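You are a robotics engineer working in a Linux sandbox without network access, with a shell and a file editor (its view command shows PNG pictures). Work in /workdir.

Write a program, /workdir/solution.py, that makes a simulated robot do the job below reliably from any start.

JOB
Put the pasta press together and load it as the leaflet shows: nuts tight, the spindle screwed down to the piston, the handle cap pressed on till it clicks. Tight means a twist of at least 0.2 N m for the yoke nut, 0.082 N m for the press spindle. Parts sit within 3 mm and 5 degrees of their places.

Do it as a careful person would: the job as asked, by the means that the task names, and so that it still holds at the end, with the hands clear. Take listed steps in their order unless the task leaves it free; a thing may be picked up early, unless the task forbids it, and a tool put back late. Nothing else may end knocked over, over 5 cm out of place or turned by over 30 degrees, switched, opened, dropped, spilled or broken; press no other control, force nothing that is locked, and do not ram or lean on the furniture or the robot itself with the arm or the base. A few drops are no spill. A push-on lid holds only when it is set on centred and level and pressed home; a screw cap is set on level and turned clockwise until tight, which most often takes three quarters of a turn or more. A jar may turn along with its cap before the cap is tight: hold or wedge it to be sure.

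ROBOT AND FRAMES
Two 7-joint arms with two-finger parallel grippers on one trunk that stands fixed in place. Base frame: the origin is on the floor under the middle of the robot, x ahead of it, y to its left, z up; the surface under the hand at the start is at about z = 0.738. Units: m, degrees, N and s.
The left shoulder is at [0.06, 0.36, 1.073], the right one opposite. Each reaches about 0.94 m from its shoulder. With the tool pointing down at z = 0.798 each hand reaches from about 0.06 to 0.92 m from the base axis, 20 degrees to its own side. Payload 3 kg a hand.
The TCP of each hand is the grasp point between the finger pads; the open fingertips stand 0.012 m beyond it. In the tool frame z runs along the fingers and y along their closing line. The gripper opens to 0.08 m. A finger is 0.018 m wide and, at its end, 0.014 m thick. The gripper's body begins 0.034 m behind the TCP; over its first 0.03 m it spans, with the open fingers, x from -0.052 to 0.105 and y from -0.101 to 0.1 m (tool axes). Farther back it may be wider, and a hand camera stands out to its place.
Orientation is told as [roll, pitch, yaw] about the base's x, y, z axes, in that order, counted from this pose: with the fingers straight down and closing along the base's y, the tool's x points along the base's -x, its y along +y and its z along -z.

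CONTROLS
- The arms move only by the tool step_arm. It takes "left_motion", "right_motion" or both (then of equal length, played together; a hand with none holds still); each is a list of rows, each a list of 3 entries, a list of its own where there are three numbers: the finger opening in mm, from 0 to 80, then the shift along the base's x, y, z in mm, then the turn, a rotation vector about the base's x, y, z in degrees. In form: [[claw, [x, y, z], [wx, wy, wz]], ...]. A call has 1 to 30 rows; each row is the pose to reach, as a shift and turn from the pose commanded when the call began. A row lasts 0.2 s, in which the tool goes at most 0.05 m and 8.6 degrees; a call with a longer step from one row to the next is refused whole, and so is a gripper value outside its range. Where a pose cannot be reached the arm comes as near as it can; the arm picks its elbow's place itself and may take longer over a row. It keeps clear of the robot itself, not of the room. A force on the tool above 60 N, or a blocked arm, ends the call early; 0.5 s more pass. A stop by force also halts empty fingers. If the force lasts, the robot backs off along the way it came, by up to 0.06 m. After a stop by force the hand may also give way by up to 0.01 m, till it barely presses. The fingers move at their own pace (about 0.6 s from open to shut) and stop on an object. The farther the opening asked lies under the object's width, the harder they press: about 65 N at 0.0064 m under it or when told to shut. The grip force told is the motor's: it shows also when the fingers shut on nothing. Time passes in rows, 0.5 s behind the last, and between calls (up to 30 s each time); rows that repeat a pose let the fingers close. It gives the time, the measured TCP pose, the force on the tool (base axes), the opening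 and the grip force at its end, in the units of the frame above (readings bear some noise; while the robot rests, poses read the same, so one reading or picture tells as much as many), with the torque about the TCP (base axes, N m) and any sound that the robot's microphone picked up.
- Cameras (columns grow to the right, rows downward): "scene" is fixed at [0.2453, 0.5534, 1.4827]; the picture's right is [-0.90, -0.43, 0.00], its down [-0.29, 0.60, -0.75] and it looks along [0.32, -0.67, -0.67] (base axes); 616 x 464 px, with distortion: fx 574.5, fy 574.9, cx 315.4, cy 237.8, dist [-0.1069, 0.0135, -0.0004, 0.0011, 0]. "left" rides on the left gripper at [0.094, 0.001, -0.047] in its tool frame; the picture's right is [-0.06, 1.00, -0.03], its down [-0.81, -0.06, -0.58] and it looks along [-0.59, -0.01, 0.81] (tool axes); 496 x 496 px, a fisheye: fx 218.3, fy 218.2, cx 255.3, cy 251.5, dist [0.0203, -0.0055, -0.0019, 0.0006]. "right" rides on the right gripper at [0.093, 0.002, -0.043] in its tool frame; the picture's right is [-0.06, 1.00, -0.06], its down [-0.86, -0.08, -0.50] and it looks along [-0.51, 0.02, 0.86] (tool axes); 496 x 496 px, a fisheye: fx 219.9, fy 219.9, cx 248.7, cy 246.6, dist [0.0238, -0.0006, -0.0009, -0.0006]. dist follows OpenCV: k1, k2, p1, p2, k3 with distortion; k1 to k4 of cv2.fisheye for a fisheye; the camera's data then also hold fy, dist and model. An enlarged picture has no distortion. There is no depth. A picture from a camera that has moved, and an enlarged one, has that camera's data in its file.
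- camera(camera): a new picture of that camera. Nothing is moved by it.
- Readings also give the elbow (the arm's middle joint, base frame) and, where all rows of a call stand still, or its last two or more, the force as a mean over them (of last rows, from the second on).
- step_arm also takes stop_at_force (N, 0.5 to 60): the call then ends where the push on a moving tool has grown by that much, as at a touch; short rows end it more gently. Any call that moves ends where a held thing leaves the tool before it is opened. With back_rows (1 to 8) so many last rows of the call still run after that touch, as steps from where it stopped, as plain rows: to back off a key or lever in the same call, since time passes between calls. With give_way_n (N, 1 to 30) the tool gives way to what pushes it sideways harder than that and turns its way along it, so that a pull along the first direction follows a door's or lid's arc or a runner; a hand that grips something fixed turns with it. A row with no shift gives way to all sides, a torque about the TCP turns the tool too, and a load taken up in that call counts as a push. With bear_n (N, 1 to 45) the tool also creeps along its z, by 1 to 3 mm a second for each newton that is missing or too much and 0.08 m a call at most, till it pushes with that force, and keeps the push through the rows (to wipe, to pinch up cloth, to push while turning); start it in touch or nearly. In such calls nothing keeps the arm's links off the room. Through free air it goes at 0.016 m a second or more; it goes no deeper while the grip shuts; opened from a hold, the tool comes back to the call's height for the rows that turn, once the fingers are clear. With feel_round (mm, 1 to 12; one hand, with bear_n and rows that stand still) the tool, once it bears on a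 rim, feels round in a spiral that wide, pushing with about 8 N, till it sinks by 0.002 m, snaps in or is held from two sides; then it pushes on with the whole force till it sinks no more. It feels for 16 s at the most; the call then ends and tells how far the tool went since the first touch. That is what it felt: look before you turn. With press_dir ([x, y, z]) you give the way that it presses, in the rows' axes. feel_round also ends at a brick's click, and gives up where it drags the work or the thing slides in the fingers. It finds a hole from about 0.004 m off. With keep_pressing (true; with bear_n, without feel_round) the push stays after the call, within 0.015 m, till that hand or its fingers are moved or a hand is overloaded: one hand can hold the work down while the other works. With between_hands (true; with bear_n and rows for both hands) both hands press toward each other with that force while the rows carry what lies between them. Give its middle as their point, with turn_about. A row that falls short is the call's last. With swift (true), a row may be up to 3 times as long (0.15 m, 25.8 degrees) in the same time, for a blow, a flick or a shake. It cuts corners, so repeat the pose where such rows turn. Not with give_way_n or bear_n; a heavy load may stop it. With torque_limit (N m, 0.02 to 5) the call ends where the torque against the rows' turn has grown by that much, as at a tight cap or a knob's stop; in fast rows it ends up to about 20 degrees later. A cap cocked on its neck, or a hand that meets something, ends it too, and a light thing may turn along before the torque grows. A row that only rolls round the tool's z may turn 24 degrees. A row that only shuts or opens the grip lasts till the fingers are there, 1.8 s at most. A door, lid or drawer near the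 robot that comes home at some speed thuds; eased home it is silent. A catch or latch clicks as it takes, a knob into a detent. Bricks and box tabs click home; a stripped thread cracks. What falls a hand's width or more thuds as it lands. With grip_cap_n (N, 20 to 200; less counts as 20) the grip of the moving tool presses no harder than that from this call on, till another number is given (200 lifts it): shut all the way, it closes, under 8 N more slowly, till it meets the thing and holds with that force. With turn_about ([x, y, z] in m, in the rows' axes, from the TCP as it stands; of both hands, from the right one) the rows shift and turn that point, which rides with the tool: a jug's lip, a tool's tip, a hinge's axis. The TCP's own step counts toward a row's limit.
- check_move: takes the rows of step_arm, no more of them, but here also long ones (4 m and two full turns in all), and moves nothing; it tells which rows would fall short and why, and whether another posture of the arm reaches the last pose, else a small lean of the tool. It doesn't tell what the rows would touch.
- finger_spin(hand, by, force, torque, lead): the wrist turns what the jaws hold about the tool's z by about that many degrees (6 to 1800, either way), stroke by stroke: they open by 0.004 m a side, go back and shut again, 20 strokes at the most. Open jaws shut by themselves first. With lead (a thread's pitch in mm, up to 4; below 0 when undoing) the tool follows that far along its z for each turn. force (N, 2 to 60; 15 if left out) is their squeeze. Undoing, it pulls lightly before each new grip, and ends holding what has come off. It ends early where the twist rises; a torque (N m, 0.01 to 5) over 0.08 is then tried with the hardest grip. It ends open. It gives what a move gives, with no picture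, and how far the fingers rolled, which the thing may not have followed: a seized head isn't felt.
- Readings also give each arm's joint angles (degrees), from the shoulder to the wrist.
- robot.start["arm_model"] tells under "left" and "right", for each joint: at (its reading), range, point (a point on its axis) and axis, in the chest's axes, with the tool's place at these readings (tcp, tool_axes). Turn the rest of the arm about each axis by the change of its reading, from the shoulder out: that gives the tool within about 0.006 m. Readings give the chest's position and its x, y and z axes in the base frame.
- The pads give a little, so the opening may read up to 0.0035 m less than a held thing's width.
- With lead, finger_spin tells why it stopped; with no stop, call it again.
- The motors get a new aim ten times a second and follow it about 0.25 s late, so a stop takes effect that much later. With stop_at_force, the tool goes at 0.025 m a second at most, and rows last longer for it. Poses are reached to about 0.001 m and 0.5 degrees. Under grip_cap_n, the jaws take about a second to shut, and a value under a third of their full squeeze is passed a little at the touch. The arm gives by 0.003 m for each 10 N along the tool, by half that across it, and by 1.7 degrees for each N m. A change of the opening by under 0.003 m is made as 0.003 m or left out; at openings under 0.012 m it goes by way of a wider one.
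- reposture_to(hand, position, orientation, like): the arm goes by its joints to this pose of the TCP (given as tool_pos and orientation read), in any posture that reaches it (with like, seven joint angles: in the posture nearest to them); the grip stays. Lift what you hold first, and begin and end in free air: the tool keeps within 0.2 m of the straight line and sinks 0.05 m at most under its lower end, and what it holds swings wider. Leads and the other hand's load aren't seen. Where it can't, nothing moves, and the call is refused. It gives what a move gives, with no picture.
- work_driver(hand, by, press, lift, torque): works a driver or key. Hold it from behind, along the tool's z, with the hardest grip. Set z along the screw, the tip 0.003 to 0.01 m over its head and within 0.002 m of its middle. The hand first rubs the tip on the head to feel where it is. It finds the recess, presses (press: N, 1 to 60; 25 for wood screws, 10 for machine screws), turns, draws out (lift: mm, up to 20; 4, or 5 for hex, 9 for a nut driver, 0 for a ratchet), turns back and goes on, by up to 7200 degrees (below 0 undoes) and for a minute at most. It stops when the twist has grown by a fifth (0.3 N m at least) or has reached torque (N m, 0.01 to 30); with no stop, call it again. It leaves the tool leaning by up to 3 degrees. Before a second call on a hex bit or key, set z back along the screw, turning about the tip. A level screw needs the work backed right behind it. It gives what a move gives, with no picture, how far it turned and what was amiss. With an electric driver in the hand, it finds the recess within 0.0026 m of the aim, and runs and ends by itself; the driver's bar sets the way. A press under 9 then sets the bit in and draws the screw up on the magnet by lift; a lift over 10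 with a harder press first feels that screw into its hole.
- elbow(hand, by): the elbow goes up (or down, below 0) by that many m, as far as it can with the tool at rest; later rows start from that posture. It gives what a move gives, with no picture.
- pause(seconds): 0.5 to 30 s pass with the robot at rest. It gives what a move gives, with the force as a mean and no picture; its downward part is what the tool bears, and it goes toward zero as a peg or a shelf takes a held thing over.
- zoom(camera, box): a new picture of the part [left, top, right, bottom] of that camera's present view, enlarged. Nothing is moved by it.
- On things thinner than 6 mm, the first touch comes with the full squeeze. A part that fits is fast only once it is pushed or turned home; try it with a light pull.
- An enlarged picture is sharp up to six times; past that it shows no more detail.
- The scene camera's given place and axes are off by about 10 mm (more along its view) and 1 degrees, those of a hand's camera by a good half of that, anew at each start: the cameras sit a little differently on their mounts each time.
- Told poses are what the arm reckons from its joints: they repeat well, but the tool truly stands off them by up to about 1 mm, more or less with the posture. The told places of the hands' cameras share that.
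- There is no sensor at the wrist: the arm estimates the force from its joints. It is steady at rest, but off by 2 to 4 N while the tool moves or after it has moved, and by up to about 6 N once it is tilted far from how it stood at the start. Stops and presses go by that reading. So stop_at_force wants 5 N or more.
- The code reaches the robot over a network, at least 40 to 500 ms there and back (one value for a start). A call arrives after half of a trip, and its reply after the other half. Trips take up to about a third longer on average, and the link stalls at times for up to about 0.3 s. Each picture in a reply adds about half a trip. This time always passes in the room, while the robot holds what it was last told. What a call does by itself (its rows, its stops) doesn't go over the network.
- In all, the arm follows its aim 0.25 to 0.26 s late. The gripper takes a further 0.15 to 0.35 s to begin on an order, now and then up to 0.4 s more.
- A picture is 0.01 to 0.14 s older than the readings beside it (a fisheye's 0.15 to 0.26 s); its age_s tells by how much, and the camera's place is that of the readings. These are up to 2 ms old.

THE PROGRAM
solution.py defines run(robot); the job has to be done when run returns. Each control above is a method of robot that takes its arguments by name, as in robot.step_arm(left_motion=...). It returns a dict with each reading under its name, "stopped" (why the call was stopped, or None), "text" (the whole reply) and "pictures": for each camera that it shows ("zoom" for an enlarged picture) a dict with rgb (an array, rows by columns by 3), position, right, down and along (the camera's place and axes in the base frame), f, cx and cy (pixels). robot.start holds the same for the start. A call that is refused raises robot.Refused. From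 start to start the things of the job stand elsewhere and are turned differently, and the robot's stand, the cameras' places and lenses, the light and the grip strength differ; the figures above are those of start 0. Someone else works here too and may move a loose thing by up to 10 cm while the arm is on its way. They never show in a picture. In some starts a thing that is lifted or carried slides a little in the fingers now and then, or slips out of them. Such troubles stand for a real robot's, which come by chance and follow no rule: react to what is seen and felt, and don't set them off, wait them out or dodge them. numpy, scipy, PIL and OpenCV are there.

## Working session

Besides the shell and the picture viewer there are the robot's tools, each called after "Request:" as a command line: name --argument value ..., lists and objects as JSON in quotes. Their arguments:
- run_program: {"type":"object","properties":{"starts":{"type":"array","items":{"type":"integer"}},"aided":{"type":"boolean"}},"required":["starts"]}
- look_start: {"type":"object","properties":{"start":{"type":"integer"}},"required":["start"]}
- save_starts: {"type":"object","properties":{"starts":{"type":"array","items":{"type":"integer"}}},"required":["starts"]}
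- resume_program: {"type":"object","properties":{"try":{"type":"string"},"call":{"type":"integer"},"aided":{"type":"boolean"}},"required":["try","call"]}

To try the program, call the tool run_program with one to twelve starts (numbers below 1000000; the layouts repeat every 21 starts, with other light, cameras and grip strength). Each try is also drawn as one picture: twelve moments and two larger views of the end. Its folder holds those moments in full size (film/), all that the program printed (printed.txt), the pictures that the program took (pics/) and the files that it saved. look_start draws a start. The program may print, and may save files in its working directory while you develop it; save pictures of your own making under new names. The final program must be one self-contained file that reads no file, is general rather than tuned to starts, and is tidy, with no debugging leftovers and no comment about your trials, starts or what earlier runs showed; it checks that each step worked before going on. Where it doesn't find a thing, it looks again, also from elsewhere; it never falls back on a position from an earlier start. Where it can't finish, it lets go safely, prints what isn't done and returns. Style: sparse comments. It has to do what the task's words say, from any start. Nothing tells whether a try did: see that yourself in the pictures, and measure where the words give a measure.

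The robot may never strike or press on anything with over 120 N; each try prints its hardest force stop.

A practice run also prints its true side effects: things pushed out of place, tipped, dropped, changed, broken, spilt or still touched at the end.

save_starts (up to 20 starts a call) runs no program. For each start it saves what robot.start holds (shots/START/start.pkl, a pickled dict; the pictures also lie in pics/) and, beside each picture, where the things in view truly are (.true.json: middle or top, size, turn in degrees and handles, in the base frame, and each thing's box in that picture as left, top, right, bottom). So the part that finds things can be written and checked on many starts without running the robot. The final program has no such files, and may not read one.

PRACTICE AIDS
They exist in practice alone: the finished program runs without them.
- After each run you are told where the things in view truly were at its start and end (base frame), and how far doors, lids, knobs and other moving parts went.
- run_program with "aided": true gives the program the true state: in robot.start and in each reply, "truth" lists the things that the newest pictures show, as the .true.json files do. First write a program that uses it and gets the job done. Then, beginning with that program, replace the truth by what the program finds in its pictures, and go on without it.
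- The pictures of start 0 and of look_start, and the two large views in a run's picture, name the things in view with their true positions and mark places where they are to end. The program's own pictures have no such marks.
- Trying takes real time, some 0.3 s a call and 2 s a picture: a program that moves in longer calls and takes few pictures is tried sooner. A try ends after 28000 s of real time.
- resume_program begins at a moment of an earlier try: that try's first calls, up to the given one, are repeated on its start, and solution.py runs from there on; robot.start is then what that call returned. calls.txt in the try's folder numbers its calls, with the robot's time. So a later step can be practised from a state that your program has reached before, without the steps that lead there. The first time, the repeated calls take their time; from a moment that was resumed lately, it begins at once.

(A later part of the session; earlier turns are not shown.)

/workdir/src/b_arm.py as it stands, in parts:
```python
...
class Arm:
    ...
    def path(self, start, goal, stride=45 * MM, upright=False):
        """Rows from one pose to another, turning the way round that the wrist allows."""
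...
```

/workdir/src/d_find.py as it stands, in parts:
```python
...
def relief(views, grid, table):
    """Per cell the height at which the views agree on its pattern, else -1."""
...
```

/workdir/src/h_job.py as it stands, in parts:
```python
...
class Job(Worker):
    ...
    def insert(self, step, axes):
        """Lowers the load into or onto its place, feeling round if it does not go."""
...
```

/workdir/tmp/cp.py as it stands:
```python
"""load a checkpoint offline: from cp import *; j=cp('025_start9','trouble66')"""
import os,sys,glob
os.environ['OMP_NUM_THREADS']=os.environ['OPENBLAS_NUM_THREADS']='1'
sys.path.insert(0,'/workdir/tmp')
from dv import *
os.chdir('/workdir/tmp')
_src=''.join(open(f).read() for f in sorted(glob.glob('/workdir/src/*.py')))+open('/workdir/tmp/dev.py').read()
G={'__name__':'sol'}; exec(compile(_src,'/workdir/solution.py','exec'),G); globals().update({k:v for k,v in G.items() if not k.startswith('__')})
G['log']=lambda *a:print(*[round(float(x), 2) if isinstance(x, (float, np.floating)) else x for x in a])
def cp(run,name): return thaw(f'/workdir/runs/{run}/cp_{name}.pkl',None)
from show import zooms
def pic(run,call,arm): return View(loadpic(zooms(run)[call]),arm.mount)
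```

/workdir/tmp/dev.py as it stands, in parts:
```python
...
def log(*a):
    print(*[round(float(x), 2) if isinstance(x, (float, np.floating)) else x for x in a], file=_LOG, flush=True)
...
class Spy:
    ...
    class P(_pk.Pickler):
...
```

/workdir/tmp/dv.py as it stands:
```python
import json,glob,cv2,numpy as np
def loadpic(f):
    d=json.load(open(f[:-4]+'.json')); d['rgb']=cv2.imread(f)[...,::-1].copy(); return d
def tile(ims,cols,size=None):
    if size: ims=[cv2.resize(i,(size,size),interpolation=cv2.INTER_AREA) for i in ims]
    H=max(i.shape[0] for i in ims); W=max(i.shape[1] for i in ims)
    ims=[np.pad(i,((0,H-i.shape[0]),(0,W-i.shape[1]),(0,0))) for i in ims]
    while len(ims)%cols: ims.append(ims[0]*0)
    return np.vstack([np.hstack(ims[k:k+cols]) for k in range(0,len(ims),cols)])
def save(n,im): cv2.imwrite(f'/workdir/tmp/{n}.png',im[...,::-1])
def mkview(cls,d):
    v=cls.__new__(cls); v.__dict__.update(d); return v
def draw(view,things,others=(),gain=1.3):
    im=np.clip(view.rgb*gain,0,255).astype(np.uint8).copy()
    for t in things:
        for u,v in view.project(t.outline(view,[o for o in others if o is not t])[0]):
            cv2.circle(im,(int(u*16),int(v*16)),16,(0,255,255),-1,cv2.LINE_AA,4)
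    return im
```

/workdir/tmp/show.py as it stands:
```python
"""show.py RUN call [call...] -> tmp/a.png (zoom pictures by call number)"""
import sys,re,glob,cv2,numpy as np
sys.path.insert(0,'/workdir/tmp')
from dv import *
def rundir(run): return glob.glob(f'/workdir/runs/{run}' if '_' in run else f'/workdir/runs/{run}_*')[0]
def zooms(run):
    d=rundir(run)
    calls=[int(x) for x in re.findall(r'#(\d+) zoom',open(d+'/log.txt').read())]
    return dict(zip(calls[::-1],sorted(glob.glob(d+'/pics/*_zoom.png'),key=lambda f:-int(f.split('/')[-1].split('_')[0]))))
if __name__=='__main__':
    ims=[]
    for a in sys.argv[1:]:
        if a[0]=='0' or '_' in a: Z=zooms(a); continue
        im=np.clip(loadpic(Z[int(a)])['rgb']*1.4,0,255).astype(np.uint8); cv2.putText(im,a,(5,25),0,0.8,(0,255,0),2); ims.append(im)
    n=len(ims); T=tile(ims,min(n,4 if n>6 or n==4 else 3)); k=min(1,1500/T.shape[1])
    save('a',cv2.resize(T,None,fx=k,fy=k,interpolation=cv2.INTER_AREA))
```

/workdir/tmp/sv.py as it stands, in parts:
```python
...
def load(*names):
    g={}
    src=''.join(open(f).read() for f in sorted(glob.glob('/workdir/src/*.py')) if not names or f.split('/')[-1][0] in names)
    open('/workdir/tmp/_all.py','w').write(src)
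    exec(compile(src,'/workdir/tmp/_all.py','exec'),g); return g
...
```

View /workdir/tmp/a.png

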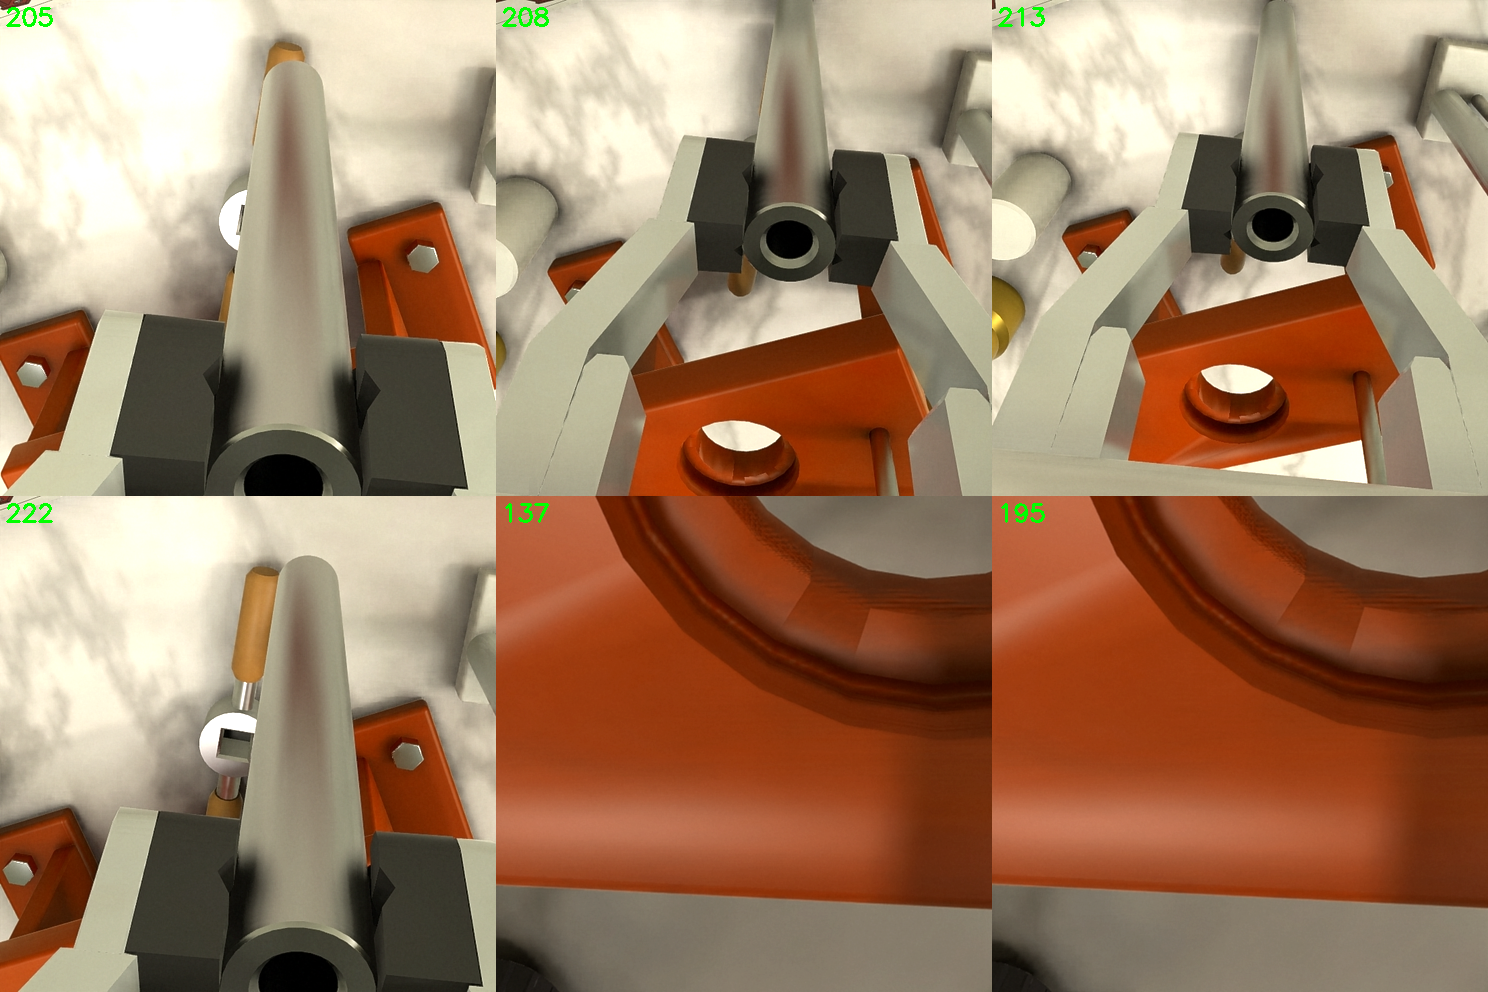

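```bash
cd /workdir && N=30 W=200 tmp/lg 047_start49 622 646; echo ------; N=14 W=200 tmp/lg 047_start55 338 348; echo -----; N=30 W=200 tmp/lg 047_start52 1032 1047; echo ----; N=14 W=200 tmp/lg 047_start51 641 649
```

```text
 #622 t1436 r 5r c0 [0.6 -0. -6.8] S18 -> [700.3 -67.1 1059.6] F [-1.2 0.7 -1.8] o 27.1 g 31.2
 #623 t1441 r 22r c0 [-0. -0.1 -23.4] S7 -> [700.1 -67. 1039.1] F [-1.7 3.2 2.8] o 27.1 g 31.0
 #624 t1442 r 2r c0 [0. 0. 0.] S7 -> [700.1 -67. 1039.1] F [-1.7 3.2 2.7] o 27.1 g 31.0
foot [0.82 0.34 221.78] 224 False
 #625 t1471 r finger_spin {'by': 360, 'force': 25, 'lead': 4, 'torque': 0.2} -> [700.5 -66.4 1033.3] F [-0.2 0.4 0.4] o 42.0 g 0.0 {'fingers rolled': 360.0, 'strokes': 4}
 TEXT ['fingers rolled: 360.0', 'strokes: 4']
gauge spindle [0.11 0.14 216.43] 215.78 0.19
 #628 t1474 r 3r c43 [-0.2 -1.2 -2.1] -> [701.1 -68.3 1031.6] F [0.1 -0.4 0.4] o 42.0 g 0.1
 #629 t1503 r finger_spin {'by': 360, 'force': 25, 'lead': 4, 'torque': 0.2} -> [700.4 -66.4 1026. ] F [0.7 0. 0.4] o 42.5 g 0.0 {'fingers rolled': 360.0, 'strokes': 4}
 TEXT ['fingers rolled: 360.0', 'strokes: 4']
gauge spindle [0.08 0.1 210.18] 210.43 0.16
 #632 t1506 r 3r c43 [-0.1 -1.2 -0.9] -> [700.8 -67.5 1025.1] F [-0.1 -0.4 0.2] o 42.5 g 0.1
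 #633 t1536 r finger_spin {'by': 360, 'force': 25, 'lead': 4, 'torque': 0.2} -> [700.2 -66.9 1019.4] F [1.1 -1.2 -0.2] o 42.5 g 0.0 {'fingers rolled': 360.0, 'strokes': 4}
 TEXT ['fingers rolled: 360.0', 'strokes: 4']
gauge spindle [0.08 0.09 204.26] 204.18 0.15
 #636 t1539 r 3r c43 [0.1 -0.7 -0.1] -> [700.2 -67.9 1019.2] F [0. -1.1 -0.7] o 42.5 g 0.1
 #637 t1576 r finger_spin {'by': 360, 'force': 25, 'lead': 4, 'torque': 0.2} -> [700.2 -66.8 1014.1] F [1.2 1.2 -0.2] o 42.7 g 0.2 {'stopped': 'the twist at the wrist rose to the torque asked for', 'f
 TEXT ['fingers rolled: 321.0', 'strokes: 5', 'stopped: the twist at the wrist rose to the torque asked for']
gauge spindle [0.09 0.07 200.7 ] 198.5 0.23
 #640 t1645 r finger_spin {'by': -1800, 'force': 25, 'lead': -4, 'torque': 0.4} -> [700.2 -67. 1028.7] F [-0.2 -0.1 -0.5] o 41.6 g 0.1 {'fingers rolled': -880.0, 'strokes': 6}
 TEXT ['fingers rolled: -880.0', 'strokes: 6']
 #641 t1704 r finger_spin {'by': -1800, 'force': 25, 'lead': -4, 'torque': 0.4} -> [700.2 -66. 1043.9] F [1.5 0.8 -2.4] o 26.4 g 23.8 {'stopped': 'it has come off its thread and is still held', 'finge
 TEXT ['fingers rolled: -720.0', 'strokes: 5', 'stopped: it has come off its thread and is still held']
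 #642 t1706 r 3r c0 [0. 0. 0.] -> [700.3 -66. 1043.8] F [1.5 1. -2.3] o 26.4 g 31.1
TROUBLE <run_path>.Trouble: the spindle is stuck on its thread
CHECKPOINT trouble642 call 642
 #643 t1708 r 4r c43 [0. 0. 0.] -> [700.3 -66. 1043.8] F [1.4 1.2 -0.2] o 43.6 g 0.1
 #644 t1711 r 14r c43 [0. 0. 58.8] S18 -> [700. -65.8 1102.7] F [-0.2 1.4 -1.2] o 43.6 g 0.0
 #645 t1715 r 15r c43 [0. 0. 60.] S18 -> [700.1 -66. 1162.3] F [1.1 -0.3 -1.1] o 43.6 g 0.2
PICK spindle 3.87 right 0 0 [700.49 -65.8 952.43]
------
guide [-0. -0.42 0.26] 0.0 0.52
 #339 t592 l 4r c0 [0. -0.5 -6.9] S18 -> [745.9 183.2 848.9] F [-0.5 -0.7 -1.8] o 44.2 g 42.9
 #340 t596 l 17r c0 [0.1 0. -15.1] S7 -> [747. 183.4 839.2] F [0. -0.1 -1.5] o 44.2 g 42.8 TOUCH
foot [0.19 -0.37 74.64] 74 True
 #341 t597 l 4r c61 [0. 0. 0.] -> [747. 183.4 839.1] F [0.2 -0.4 -1.7] o 61.1 g 0.1
 #342 t600 l 8r c61 [0. 0. 25.] S18 -> [746.8 183.3 864. ] F [-1.7 0.2 -2.6] o 61.1 g 0.2
gauge die [-0.18 -0.54 74.36] 74 0.67
CHECKPOINT 1 call 344
PICK barrel 12.02 left 0 0 [852.85 462.3 747.03]
 #345 t609 l 6r c61 [0. 0. 165.3] S18 -> [746.5 183.2 1028.9] F [-1.1 1.5 -0.9] o 61.1 g 0.1
 #346 t610 l 11r c61 [29.4 77. 0.3] -> [746.5 186. 1028.4] F [-1. 0.5 -0.5] o 61.1 g 0.0
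TROUBLE <run_path>.Blocked: the left arm was stopped on its way
CHECKPOINT trouble346 call 346
 #347 t615 l reposture_to -> [746.7 186. 1073.1] F [-0.9 0.1 -0.2] o 61.1 g 0.1
-----
 #1032 t2138 r 4r c0 [0. -0.4 2.9] -> [681.1 -65.8 1054.2] F [1.1 -1.5 -1.8] o 20.0 g 40.7
 #1033 t2139 r 4r c37 [0. 0. 0.] -> [681.1 -65.8 1054.3] F [1.5 -1.6 -1.8] o 36.6 g 0.0
 #1034 t2142 r 9r c37 [0. 0. 33.1] S18 -> [681.1 -65.9 1087.3] F [2. -1.8 -1.8] o 36.6 g 0.1
gauge cap [0.06 -0.06 313.18] 312.5 0.15
gauge cap [0.01 -0.08 314.09] 314.0 0.18
 #1038 t2145 r 7r c37 [0. 0. 25.] S18 -> [681. -65.9 1112. ] F [3.1 -1.8 -1.8] o 36.6 g 0.0
gauge cap [0.12 -0.13 313.77] 312.5 0.22
gauge cap [0.02 -0.13 314.32] 314.0 0.25
 #1042 t2149 r 7r c37 [0. 0. 25.] S18 -> [681.1 -65.9 1137.2] F [2.2 -1.8 -2.7] o 36.6 g 0.0
gauge cap [0.1 -0.11 313.32] 312.5 0.16
gauge cap [0.02 -0.05 314.19] 314.0 0.17
 #1046 t2152 r 7r c37 [0. 0. 25.] S18 -> [680.9 -66.3 1161.9] F [2.2 -1.1 -2.7] o 36.6 g 0.0
TROUBLE <run_path>.Trouble: the cap is not where it was
CHECKPOINT trouble1046 call 1046
 #1047 t2156 r 15r c37 [0. 0. 60.] S18 -> [681.2 -66. 1221.9] F [2.7 -1.5 -1.7] o 36.6 g 0.1
----
 #641 t1449 r 10r c32 [-0.1 0. -36. ] S10 -> [559. -29.6 749.9] F [0.6 -1.2 0.4] o 32.2 g 0.1
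 #642 t1451 r 5r c0 [0. 0. 0.] -> [558.7 -29.4 749.9] F [0.8 -1.3 0.7] o 14.8 g 31.1
opening 14.8 15.94
 #643 t1454 r 13r c0 [0. 0. 50.] S18 -> [558.5 -29.2 799.8] F [-0.3 -0.8 0.2] o 14.8 g 31.3
SET DOWN handle [460. 109.43 734.92]
 #644 t1456 r 7r c0 [0. 0. 151.3] -> [558.2 -29.6 951.4] F [-0.7 -1. -1.2] o 14.8 g 31.2
 #645 t1458 r 7r c0 [-98.5 71.5 -0. ] -> [459.9 41.8 951.1] F [1. -1.2 0. ] o 14.8 g 31.3
 #646 t1459 r reposture_to -> [459.9 42. 951. ] F [0.8 -1.5 0.1] o 14.8 g 30.6
 #647 t1460 r 7r c0 [0. 0. -156.3] -> [459.7 41.6 900.7] F [0.7 -1.6 0. ] o 0.0 g 22.4 {'stopped': 'LEFT row 3 ', 'heard': 'thud'}
TROUBLE <run_path>.Trouble: a part slipped out of the fingers
CHECKPOINT trouble647 call 647
 #648 t1464 r 14r c0 [0. 0. 60.] S18 -> [459.2 41.8 960.2] F [0.8 -1.2 0.1] o 0.0 g 23.3
 #649 t1466 r 7r c0 [0. 0. 189.3] -> [459.4 41.3 1150.3] F [0.1 -1. 0.1] o 0.0 g 23.2
```

```bash
cd /workdir && sed -n 1,95p src/c_shapes.py; ls -d runs/*/views.pkl | sed 's/.*start//;s/\/.*//' | sort -n | uniq | tr '\n' ' '; df -h . | tail -1
```

```text
# ---------------------------------------------------------------- shapes (mm, before scaling)

def ring(radius, z, x=0, least=12):
    """Edge samples as rows of point and tangent."""
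    a = np.linspace(0, 2 * np.pi, int(np.clip(3 * radius, least, 56)), endpoint=False)
    return np.column_stack([x + radius * np.cos(a), radius * np.sin(a), 0 * a + z, -np.sin(a), np.cos(a), 0 * a])


def line(start, end, step=4):
    start, end = np.array(start, float), np.array(end, float)
    count = max(5, int(np.linalg.norm(end - start) / step))
    points = start + (np.arange(count)[:, None] + 0.5) / count * (end - start)
    return np.column_stack([points, np.tile(unit(end - start), (count, 1))])


def frame(length, width, z, x=0, step=4):
    corners = [(x + a * length / 2, b * width / 2, z) for a, b in ((1, 1), (-1, 1), (-1, -1), (1, -1))]
    return np.vstack([line(corners[k - 1], corners[k], step) for k in range(4)])


def uprights(width, low, high):
    return np.vstack([line((a, b, low), (a, b, high), 2) for a in (-width / 2, width / 2) for b in (-width / 2, width / 2)])


class Solid:
    """A box, or a cylinder along one of the axes."""

    def __init__(self, low, high, axis=None):
        self.middle, self.half = np.add(high, low) / 2, np.subtract(high, low) / 2
        self.axis = axis
        self.across = [k for k in range(3) if k != axis]

    def blocks(self, eye, points):
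        origin, ray = eye - self.middle, points - eye + 1e-9
        half = self.half - 0.3
        ends = np.stack([(-half - origin) / ray, (half - origin) / ray])
        enter, leave = ends.min(axis=0).max(axis=-1), ends.max(axis=0).min(axis=-1)
        if self.axis is not None:
            o, d = origin[self.across], ray[..., self.across]
            square = (d * d).sum(axis=-1)
            nearest = -(d @ o) / square
            inside = nearest ** 2 - (o @ o - half[self.across[0]] ** 2) / square
            spread = np.sign(inside) * np.sqrt(np.abs(inside))
            enter, leave = np.maximum(enter, nearest - spread), np.minimum(leave, nearest + spread)
        return np.maximum(enter, 0) < np.minimum(leave, 1)

    def distance(self, points, beneath):
        """How far points are from the solid and, if beneath, from the space under it."""
        offset = points - self.middle
        above = np.maximum((offset[..., 2] if beneath else np.abs(offset[..., 2])) - self.half[2], 0)
        if self.axis == 2:
            return np.hypot(np.maximum(np.hypot(offset[..., 0], offset[..., 1]) - self.half[0], 0), above)
        x, y = (np.maximum(np.abs(offset[..., k]) - self.half[k], 0) for k in (0, 1))
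        return np.sqrt(x * x + y * y + above * above)

    def flanks(self, eye):
        """The two lines along which a cylinder's side meets the background."""
        if self.axis is None or self.half[self.axis] < 2:
            return []
        along, radius = np.eye(3)[self.axis], self.half[self.across[0]]
        toward = (eye - self.middle) * (1 - along)
        cosine = radius / max(np.linalg.norm(toward), 1e-9)
        if cosine > 0.6:
            return []
        toward, extent = unit(toward), along * self.half
        feet = [self.middle + radius * (cosine * toward + side * np.sqrt(1 - cosine ** 2) * np.cross(along, toward))
                for side in (1, -1)]
        return [line(p - extent, p + extent, 3) for p in feet]


def drum(radius, low, high, x=0):
    return Solid((x - radius, -radius, low), (x + radius, radius, high), 2)


def bar(radius, start, end, z):
    return Solid((start, -radius, z - radius), (end, radius, z + radius), 0)


def block(length, width, low, high, x=0):
    return Solid((x - length / 2, -width / 2, low), (x + length / 2, width / 2, high))


class Shape:
    def __init__(self, solids, edges):
        self.solids, self.edges = solids, np.vstack(edges)
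        self.height = max(s.middle[2] + s.half[2] for s in solids)
        self.radius = max(abs(s.middle[0]) + s.half[0] for s in solids)
        self.breadth = max(s.half[1] for s in solids)
        self.long = self.radius > self.breadth
        flanks = [s.middle + s.half * (x, y, 0) for s in solids if s.axis == 0 for x in (-1, 0, 1) for y in (-1, 1)]
        belts = [ring(s.half[0], s.middle[2] + z * s.half[2], s.middle[0])[::4, :3]
                 for s in solids if s.axis == 2 and s.half[2] > 30 for z in (-0.5, 0, 0.5)]
        self.rim = np.vstack([self.edges[::3, :3], *flanks, *belts])
0 1 2 4 5 6 7 8 9 10 12 13 14 15 16 17 19 20 22 24 25 30 32 33 38 39 43 44 45 46 47 48 49 50 51 52 53 54 55 /dev/vda        252G  9.3G   72G  12% /
```

```bash
cd /workdir && grep -E "#34[5-9] " -A1 runs/047_start55/log.txt | cut -c1-420; grep "gauge spindle" runs/047_start49/log.txt | tail -3; sed -n 1,242p src/b_arm.py
```

```text
  #345 t609 l 6r c61 [  0.    0.  165.3] {'stop_at_force': 18} -> [ 746.5  183.2 1028.9] F [-1.1  1.5 -0.9] Mz -0.03 o 61.1 g 0.1 sw -20/-163/-9 
  #346 t610 l 11r c61 [29.4 77.   0.3]  -> [ 746.5  186.  1028.4] F [-1.   0.5 -0.5] Mz 0.01 o 61.1 g 0.0 sw -21/-162/-8 
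TROUBLE <run_path>.Blocked: the left arm was stopped on its way
--
  #347 t615 l reposture_to {'position': [0.7465, 0.186, 1.0731], 'orientation': [0.0, 0.0, -14.222650312077523], 'like': [25.4, 36.6, 0.0, 72.6, 0.0, 75.0, 0.0]} -> [ 746.7  186.  1073.1] F [-0.9  0.1 -0.2] Mz 0.13 o 61.1 g 0.1 sw -4/1/-1 
     TEXT []
  #348 t619 l 15r c61 [ 0.  0. 60.] {'stop_at_force': 18} -> [ 746.   186.1 1133.2] F [ 0.2  0.6 -0.1] Mz 0.03 o 61.1 g 0.1 sw -3/1/-0 
PICK barrel 12.4 left 0 0 [852.85 462.3  747.03]
  #349 t620 l 1r c61 [0. 0. 0.]  -> [ 746.   186.1 1133.2] F [ 0.2  0.5 -0.1] Mz 0.03 o 61.1 g 0.1 sw -3/1/-0 
  #350 t624 l 16r c61 [ 58.7 270.1  -0. ]  -> [ 804.7  455.9 1132.8] F [-1.6  0.2  0.1] Mz 0.06 o 61.1 g 0.1 sw 4/-4/-111 
gauge spindle [ -0.01   0.08 205.21] 206.9 0.2
gauge spindle [  0.43  -0.11 198.86] 199.21 0.29
gauge spindle [  0.61  -0.11 198.65] 198.5 0.44


# ---------------------------------------------------------------- arms

def attitude(yaw, lean=(0, 0, 0)):
    """Tool axes: fingers down, turned by yaw, then leant by a level rotation vector."""
    return turn(lean) @ yawed(yaw) @ FINGERS_DOWN


def lean_of(axes):
    axis = np.cross(-UP, axes[:, 2])
    return unit(axis) * np.degrees(np.arctan2(np.linalg.norm(axis), -axes[2, 2]))


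def yaw_of(axes):
    return heading(-(turn(-lean_of(axes)) @ axes)[:, 0])


def stacked(rows):
    return [np.array(stack) for stack in zip(*rows)]


def rows_between(start, goal, spin, stride, upright):
    """Rows of position and axes that yaw by spin on the way; upright lets the lean yaw along."""
    yaws = yaw_of(start[1]), yaw_of(start[1]) + spin
    leans = [yawed(-yaw * upright) @ lean_of(axes) for yaw, (_, axes) in zip(yaws, (start, goal))]
    angle = np.hypot(spin, 1.3 * np.linalg.norm(leans[1] - leans[0]))
    count = max(1, int(np.ceil(max(np.linalg.norm(goal[0] - start[0]) / stride, angle / 7.5))))
    pace = np.r_[0.3, 0.7, np.ones(count - 2), 0.7, 0.3] if count > 1 and stride > 5 * MM else np.ones(count)
    rows = []
    for share in np.cumsum(pace) / count:
        pos, yaw, lean = (a + (b - a) * share for a, b in ((start[0], goal[0]), yaws, leans))
        rows.append((pos, attitude(yaw, yawed(yaw * upright) @ lean)))
    return rows


class Arm:
    """One arm with its gripper and camera; pos and axes follow the commanded pose."""

    def __init__(self, robot, readings, side):
        self.robot, self.readings, self.side = robot, readings, side
        self.sign = 1 if side == 'left' else -1
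        self.model = {k: np.array(v, float) for k, v in robot.start['arm_model'][side].items()}
        self.shoulder = self.model['point'][0] + readings['chest position']
        self.pos, self.axes = self.measured()
        self.settled, self.resting = 1, True
        self.claw = 80 * MM
        self.mount = np.zeros(6)
        self.lens = View(robot.start['pictures'][side], self.mount)
        self.bracket = (self.lens.told_pos - self.pos) @ self.axes, self.axes.T @ self.lens.told_axes

    def read(self, name):
        return np.array(self.readings[f'{self.side}_{name}'], float)

    def measured(self):
        spin = Rotation.from_euler('xyz', self.read('orientation'), degrees=True).as_matrix()
        return self.read('tool_pos'), spin @ FINGERS_DOWN

    def call(self, control, **arguments):
        reply = getattr(self.robot, control)(**arguments)
        self.readings.update({k: v for k, v in reply.items() if k != 'pictures'})
        self.readings['sounds'] += str(reply.get('heard') or '')
        return reply

    def trust_readings(self, share=1.0):
        pos, axes = self.measured()
        pos = pos - self.give()
        self.pos = self.pos + share * (pos - self.pos)
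        self.axes = turn(share * turn_of(axes @ self.axes.T)) @ self.axes
        if share == 1.0:
            self.settled = 1

    def give(self):
        force = self.read('contact_force')
        if np.linalg.norm(force) < 4:
            return np.zeros(3)
        return 0.15 * MM * (force + self.axes[:, 2] * (force @ self.axes[:, 2]))

    def play(self, poses, free=True, **options):
        """Runs (position, axes) rows; free tells that the hand ends up touching nothing."""
        rows = [[self.claw / MM, ((p - self.pos) / MM).tolist(), turn_of(a @ self.axes.T).tolist()] for p, a in poses]
        reply = self.call('step_arm', **{f'{self.side}_motion': rows}, **options)
        self.pos, self.axes = poses[-1]
        self.resting = False
        astray = np.linalg.norm(self.measured()[0] - self.give() - self.pos) > 3 * MM
        if reply['stopped'] or astray or {'bear_n', 'give_way_n'} & set(options):
            self.trust_readings()
        elif free:
            self.settled = min(self.settled + 1, 6)
            self.trust_readings(1 / self.settled)
        return reply['stopped']

    def path(self, start, goal, stride=45 * MM, upright=False):
        """Rows from one pose to another, turning the way round that the wrist allows."""
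        spin = wrap(yaw_of(goal[1]) - yaw_of(start[1]))
        ways = []
        for angle in (spin, spin - np.copysign(360, spin)):
            rows = rows_between(start, goal, angle, stride, upright)
            ways.append((wrist_angles(self, *stacked(rows))[0].max() + 5 * len(ways), rows))
            if ways[0][0] < 165:
                break
        return min(ways, key=first)[1]

    def move(self, pos, axes=None, stride=45 * MM, rest=0, **options):
        rows = self.path((self.pos, self.axes), (np.array(pos, float), self.axes if axes is None else axes), stride)
        return self.follow(rows + rows[-1:] * rest, **options)

    def follow(self, rows, **options):
        """Runs any number of rows, and tells why they were stopped, if they were."""
        while rows:
            batch, rows = rows[:22], rows[22:]
            stopped = self.play(self.path((self.pos, self.axes), batch[0])[:-1] + batch, **options)
            pos, axes = batch[-1]
            if stopped or np.linalg.norm(pos - self.pos) > 30 * MM or np.linalg.norm(turn_of(axes @ self.axes.T)) > 12:
                return stopped or 'the arm fell short'
        return None

    def pose_at(self, joints):
        pos, axes = self.model['tcp'], np.eye(3)
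        for point, axis, angle in list(zip(self.model['point'], self.model['axis'], joints - self.model['at']))[::-1]:
            spin = turn(axis * angle)
            pos, axes = point + spin @ (pos - point), spin @ axes
        return pos, axes

    def reposture(self, pos, axes, joints):
        orientation = Rotation.from_matrix(axes @ FINGERS_DOWN).as_euler('xyz', degrees=True)
        with contextlib.suppress(self.robot.Refused):
            self.call('reposture_to', hand=self.side, position=pos.tolist(), orientation=orientation.tolist(),
                      like=joints.tolist())
            self.pos, self.axes, self.settled, self.resting = pos, axes, 3, False

    def raise_elbow(self):
        """Brings the elbow straight up, as the clearances are reckoned, with the tool nearly at rest."""
        def misfit(joints, swivel):
            pos, axes = self.pose_at(joints)
            return np.r_[(pos - here[0]) / MM, 5 * turn_of(axes @ here[1].T), joints[2] - swivel]

        joints = self.read('joint angles')
        here = self.pose_at(joints)
        for swivel in np.linspace(joints[2], 0, int((abs(joints[2]) + 45) / 25))[1:]:
            joints = least_squares(misfit, joints, args=(swivel,)).x
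            self.reposture(self.pos, self.axes, joints)

    def untwist(self):
        """Takes a forearm that has rolled over back to its plain posture."""
        joints = self.read('joint angles')
        if abs(joints[4]) > 120:
            self.reposture(at_height(self.pos, max(self.pos[2], self.shoulder[2])), attitude(heading(self.pos - self.shoulder)),
                           np.r_[joints[:2], 0, joints[3], 0, 75, 0])

    def set_claw(self, opening, rows=1, **options):
        self.claw = float(np.clip(opening, 0, 80 * MM))
        self.play([(self.pos, self.axes)] * rows, free=False, **options)
        return float(self.read('opening'))

    def squeeze(self):
        """The grip force as a mean of several readings."""
        forces = []
        for _ in range(3):
            self.call('pause', seconds=0.5)
            forces.append(self.read('grip_force'))
        return float(np.mean(forces))

    def grasp(self, width, soft):
        """Shuts the jaws; on a soft thing, which a long stroke would crush, only so far that they just hold it."""
        if not soft:
            self.set_claw(0, rows=5)
            return
        wide = self.claw
        for attempt in range(8):
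            ready = width + (0.2 - 0.3 * min(attempt, 5)) * MM
            self.set_claw(wide)
            opening = self.set_claw(min(self.set_claw(ready, rows=2), ready) - 2 * MM)
            if self.squeeze() > 1.3 - 0.06 * attempt:
                break
        self.claw = min(self.claw, opening + MM)

    def nudge(self, step):
        return self.move(self.pos + step, stride=2 * MM, rest=2, free=False)

    def press(self, depth, limit, till_click=False):
        """Presses down by depth, or as far as the limit of force allows, and takes the force off again."""
        start, asked = self.measured()[0], np.zeros(3)
        for _ in range(30):
            short, force = depth - (start - self.measured()[0])[2], self.read('contact_force')
            if short < 0.4 * MM or force[2] > limit or (till_click and self.clicked()):
                break
            step = at_height(0.15 * MM * force * (np.abs(force) > 2), -min(short, (5 if force[2] < limit - 12 else 2) * MM))
            asked += step
            if self.nudge(step):
                break
        slack = self.measured()[0] - start - asked
        if self.read('contact_force')[2] > 3:
            self.move(self.pos + slack, stride=4 * MM, rest=3, free=False)
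        self.trust_readings()

    def clicked(self):
        return any(sound in self.readings['sounds'] for sound in ('snap', 'click'))

    def spin(self, angle, lead, torque):
        """Turns what lies between the fingers, and tells whether the twist rose to the torque."""
        reply = self.call('finger_spin', hand=self.side, by=angle, force=25, lead=lead, torque=torque)
        self.claw, self.resting = float(self.read('opening')), False
        self.trust_readings()
        return 'torque asked' in str(reply['stopped'])

    def camera_at(self, pos, axes):
        self.lens.told_pos, self.lens.told_axes = pos + axes @ self.bracket[0], axes @ self.bracket[1]
        self.lens.remount(self.mount)
        return self.lens

    def come_to_rest(self):
        for _ in range(4):
            if self.resting:
                break
            pos, axes = self.measured()
            self.call('pause', seconds=0.5)
            self.resting = (np.linalg.norm(self.measured()[0] - pos) < 0.2 * MM
                            and np.linalg.norm(turn_of(self.measured()[1] @ axes.T)) < 0.12)

    def enlarge(self, low, high):
        self.come_to_rest()
        box = np.r_[np.maximum(low, 0), np.minimum(high, self.lens.rgb.shape[1::-1])]
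        reply = self.call('zoom', camera=self.side, box=[int(round(v)) for v in box])
        return View(reply['pictures']['zoom'], self.mount)

    def overview(self):
        """A wide picture of what lies under and ahead of the hand."""
        lens = self.camera_at(*self.measured())
        middle = lens.project(lens.pos + lens.axes[:, 2] - UP)
        middle[1] = max(middle[1], lens.centre[1] - 0.3 * lens.focal[1])
        return self.enlarge(middle - 0.6 * lens.focal, middle + 0.6 * lens.focal)

    def zoom(self, centre, radius):
        """An enlarged picture of a ball round a point."""
        lens = self.camera_at(*self.measured())
        sight = unit(centre - lens.pos)
        across = unit(np.cross(lens.axes[:, 1], sight))
        px = lens.project(centre + radius * np.array([across, -across, np.cross(sight, across), np.cross(across, sight)]))
        middle = np.clip((px.min(axis=0) + px.max(axis=0)) / 2, 30, np.array(lens.rgb.shape[1::-1]) - 30)
        half = np.clip(np.ptp(px, axis=0) / 2, 28, 130)
        return self.enlarge(middle - half, middle + half)
```

```bash
cd /workdir && cat > /tmp/q2.py <<'E'
import sys; sys.path.insert(0,'/workdir/tmp')
from cp import *
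import pickle
runs={}
for d in sorted(glob.glob('/workdir/runs/04[2-7]*/cp_survey.pkl'))[::-1]+sorted(glob.glob('/workdir/runs/0[23]*/cp_survey.pkl'))[::-1]:
    r=d.split('/')[-2]; runs.setdefault(int(r.split('start')[1])%21,r)
print(runs)
out={}
for L,r in sorted(runs.items()):
    if L%2!=int(sys.argv[1]): continue
    try: j=cp(r,'survey')
    except Exception as e: print(r,e); continue
    out[L]=(r,relief(j.surveyed,j.bench.grid,j.bench.table))
pickle.dump(out,open(f'/workdir/tmp/relief{sys.argv[1]}.pkl','wb'))
E
python /tmp/q2.py 0 & python /tmp/q2.py 1 > /dev/null; wait
```

```text
{13: '047_start55', 12: '047_start54', 11: '047_start53', 10: '047_start52', 9: '047_start51', 8: '047_start50', 7: '047_start49', 6: '047_start48', 5: '047_start47', 4: '047_start46', 3: '047_start45', 2: '047_start44', 1: '045_start43', 17: '045_start17', 18: '042_start39', 20: '042_start20', 0: '042_start0', 19: '039_start19', 16: '039_start16', 15: '039_start15', 14: '039_start14'}
```

```bash
cd /workdir && cat > /tmp/q3.py <<'E'
import sys,pickle,numpy as np,cv2
R={**pickle.load(open('/workdir/tmp/relief0.pkl','rb')),**pickle.load(open('/workdir/tmp/relief1.pkl','rb'))}
ims=[]
for L,(r,h) in sorted(R.items()):
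    h=h*1e3; i=cv2.applyColorMap(np.clip(h,0,255).astype(np.uint8),cv2.COLORMAP_JET); i[h<=10]=(60,60,60); i[h<0]=0
    i=np.ascontiguousarray(i[::-1,::-1][:210,:325]); cv2.putText(i,str(L),(5,200),0,0.6,(255,255,255),2); i[:,0]=255;i[0]=255; ims.append(i)
while len(ims)%4: ims.append(0*i)
cv2.imwrite('/workdir/tmp/a.png',np.vstack([np.hstack(ims[k:k+4]) for k in range(0,len(ims),4)]))
E
python /tmp/q3.py
```

```text
(no output)
```

View /workdir/tmp/a.png

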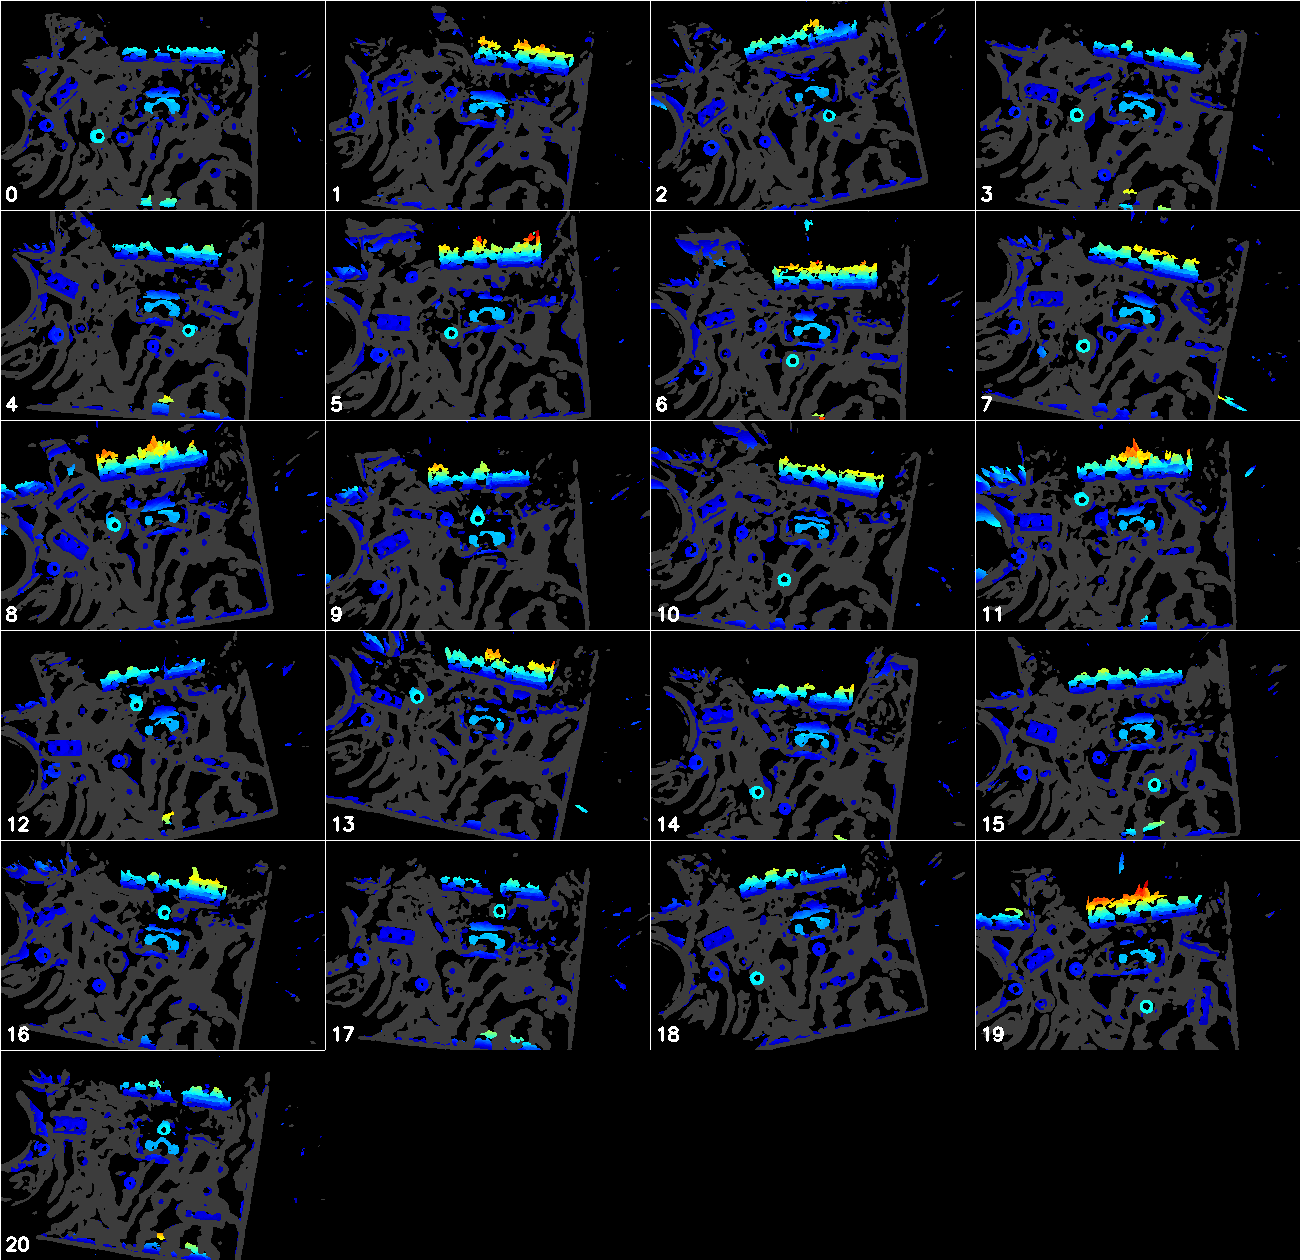

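```bash
cd /workdir && cp -r src /tmp/src_before_ctxQ && cat > /tmp/q4.py <<'E'
import glob,re,numpy as np,collections
S=collections.defaultdict(list); Gs=collections.defaultdict(list)
for f in glob.glob('/workdir/runs/0[34]*/log.txt'):
    if int(f.split('/')[-2][:3])<39: continue
    push=False
    for l in open(f):
        if l.startswith('PUSH'): push=True
        if l.startswith(('PICK','SET')): push=False
        if l.startswith('sight'):
            v=[float(x) for x in re.findall(r'-?\d+\.\d*',l)]
            if len(v)==5: S[l.split()[1],push].append((np.hypot(*v[:2]),v[2],v[3],v[4]))
        if l.startswith('gauge'): Gs[l.split()[1]].append(float(l.split()[-1]))
np.set_printoptions(precision=2,suppress=True,linewidth=200)
for k,v in sorted(S.items()):
    v=np.array(v); good=v[:,0]<1.6; 
    print(k,len(v),'near: score',np.sort(v[good&(v[:,2]>0),2])[:6],np.median(v[good,2]),'| far:',[(round(a),float(c)) for a,b,c,d in v[v[:,0]>3]][:22])
for k,v in Gs.items(): print('gauge',k,len(v),np.percentile(v,[2,5,20,50]))
E
python /tmp/q4.py
```

```text
('barrel', False) 50 near: score [0.44 0.48 0.5  0.51 0.53 0.53] 0.61 | far: [(8, 0.04), (6, 0.1)]
('cap', False) 49 near: score [0.44 0.45 0.47 0.47 0.51 0.52] 0.56 | far: [(6, 0.55)]
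('cap', True) 33 near: score [0.48 0.48 0.49 0.52 0.52 0.52] 0.5549999999999999 | far: [(5, 0.55), (4, 0.54), (4, 0.54), (4, 0.51)]
('die', False) 82 near: score [0.53 0.54 0.56 0.56 0.57 0.57] 0.64 | far: [(5, 0.03), (7, 0.02)]
('die', True) 18 near: score [0.62 0.63 0.65 0.68 0.68 0.69] 0.69 | far: [(4, 0.62), (3, 0.71), (5, 0.65), (4, 0.7)]
('dough', False) 62 near: score [0.35 0.46 0.48 0.48 0.49 0.51] 0.56 | far: []
('dough', True) 36 near: score [0.42 0.44 0.44 0.44 0.45 0.46] 0.52 | far: [(5, 0.55), (5, 0.52)]
('handle', False) 82 near: score [0.26 0.31 0.31 0.31 0.32 0.33] 0.47 | far: [(9, 0.19), (9, 0.2), (4, 0.19), (6, 0.06), (8, 0.06), (3, 0.53)]
('handle', True) 195 near: score [0.11 0.15 0.26 0.31 0.32 0.32] 0.48 | far: [(4, 0.28), (15, 0.24), (5, 0.17), (19, 0.23), (3, 0.07), (14, 0.22), (18, 0.3), (3, 0.42), (9, 0.42), (6, 0.2), (6, 0.18), (3, 0.52), (3, 0.45), (5, 0.17), (5, 0.2), (4, 0.18), (13, 0.25), (6, 0.19), (5, 0.24), (10, 0.29), (3, 0.25), (5, 0.37)]
('nut', False) 149 near: score [0.44 0.48 0.5  0.5  0.5  0.51] 0.58 | far: [(10, 0.04), (5, 0.59), (5, 0.55), (4, 0.61), (3, 0.56), (3, 0.65)]
('nut', True) 117 near: score [0.43 0.43 0.44 0.45 0.46 0.46] 0.54 | far: [(4, 0.5), (4, 0.54), (4, 0.55), (5, 0.55), (8, 0.55), (7, 0.35), (4, 0.49), (8, 0.55), (5, 0.55), (4, 0.52), (4, 0.51), (4, 0.54), (4, 0.57), (7, 0.55), (6, 0.52), (4, 0.58), (4, 0.58), (4, 0.54), (4, 0.49), (6, 0.61)]
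('pillar', False) 220 near: score [0.27 0.33 0.35 0.35 0.38 0.39] 0.53 | far: [(7, 0.48), (7, 0.63), (4, 0.13), (3, 0.28), (5, 0.1), (9, 0.1), (4, 0.65)]
('pillar', True) 19 near: score [0.37 0.38 0.39 0.41 0.46 0.46] 0.46 | far: [(7, 0.31)]
('piston', False) 52 near: score [0.33 0.39 0.41 0.41 0.42 0.42] 0.48 | far: [(4, 0.65), (6, 0.02)]
('spindle', False) 71 near: score [0.23 0.24 0.25 0.26 0.26 0.27] 0.31 | far: [(3, 0.29), (7, 0.05)]
('yoke', False) 76 near: score [0.34 0.43 0.45 0.45 0.46 0.46] 0.53 | far: [(5, 0.2)]
('yoke', True) 6 near: score [0.38 0.4  0.41 0.41 0.44 0.52] 0.41 | far: []
gauge die 41 [0.44 0.49 0.56 0.64]
gauge barrel 39 [0.46 0.5  0.63 0.67]
gauge dough 38 [0.06 0.06 0.07 0.12]
gauge piston 48 [0.12 0.14 0.22 0.35]
gauge pillar 80 [0.17 0.28 0.48 0.54]
gauge yoke 35 [0.49 0.5  0.52 0.55]
gauge nut 367 [0.39 0.42 0.46 0.49]
gauge spindle 187 [0.12 0.13 0.2  0.26]
gauge handle 29 [0.45 0.47 0.54 0.58]
gauge cap 38 [0.16 0.17 0.24 0.43]
```

```bash
cd /workdir && cat > /tmp/q5.py <<'E'
import glob,re,numpy as np,collections
for f in sorted(glob.glob('/workdir/runs/047*/log.txt')):
    out=[]; on=False
    for l in open(f):
        if l.startswith('PICK'): kind=l.split()[1]; site=l.split()[5]; tilt=l.split()[4]
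        if l.startswith('opening'): on=True; P=[]; relay=False
        elif l.startswith('SET DOWN'): relay=True
        elif on and l.startswith('  #') and '->' in l:
            P.append([float(x) for x in l.split('->')[1].split(']')[0].replace('[',' ').split()])
        elif on and l.startswith(('in hand','foot','TROUBLE','PUSH')) and len(P)>2:
            on=False; P=np.array(P); z0=P[0,2]-50
            mv=np.flatnonzero(np.linalg.norm(np.diff(P[:,:2],axis=0),axis=1)>25)
            if len(mv): out.append(f"{kind[:3]}{'R' if relay else ''}:{P[mv[0]+1,2]-z0:.0f}")
    print(f.split('start')[1][:2],' '.join(out))
E
python /tmp/q5.py
```

```text
44 spiR:149 pilR:110 douR:158 pil:92 dieR:160 yokR:124 pil:247 pil:257 pilR:110 pil:258 die:70 bar:239 dou:77 pis:90 pil:50 pil:262 pil:262 yok:258 nut:262 nut:51 spi:59 hanR:221 han:336 cap:50
45 pil:81 pil:274 die:271 bar:50 dou:271 pis:118 pil:59 pil:69 yok:272 nut:275 nutR:281 nut:50 spi:70 hanR:52 han:353 cap:352
46 die:248 bar:259 dou:50 pis:203 pil:253 pil:254 yok:90 nut:60 nutR:240 nut:264 spi:246 hanR:116 han:339 cap:61
47 pilR:150 pil:82 dieR:160 die:92 bar:260 dou:265 pis:58 pil:60 pil:50 yokR:285 yok:49 nutR:160 nut:267 nutR:260 nut:267 spiR:110 spi:262 han:342 cap:61
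48 pil:163 nutR:221 pil:271 capR:260 die:271 bar:262 dou:56 pis:270 pil:271 pil:261 yok:160 nut:61 nut:272 spi:70 han:349 cap:349
49 pil:160 hanR:256 die:173 bar:50 dou:58 pis:247 pil:50 pil:259 yokR:144 yok:50 nut:51 nutR:60 nut:61 spi:70 han:347 cap:346
50 nutR:59 pil:157 pil:253 die:248 bar:258 dou:50 pis:261 pil:60 pil:251
51 dieR:220 die:251 bar:184 dou:272 pis:271 pil:264 pil:130 yok:80 nut:90 nut:50 nut:275 nut:275 spi:70 hanR:201
52 pil:236 yokR:100 douR:157 pil:253 die:266 bar:50 barR:120 bar:238 dou:57 pis:59 pil:261 pil:50 yok:60 nut:140 nutR:61 nut:261 spi:50 hanR:336 han:335 cap:334
53 pil:103 dieR:240 die:49 bar:50 dou:264 pis:264 pil:60 pil:255 yok:262 nut:265 nutR:60 nut:266 spi:129 han:50 cap:60
54 douR:58
55 pilR:50 pil:254 yokR:60 dieR:160 die:170 bar:60 dou:262 pis:261 pil:261 pil:251 yok:50 nut:262 nutR:260 nut:261 spiR:50 spi:255 han:200 cap:335
```

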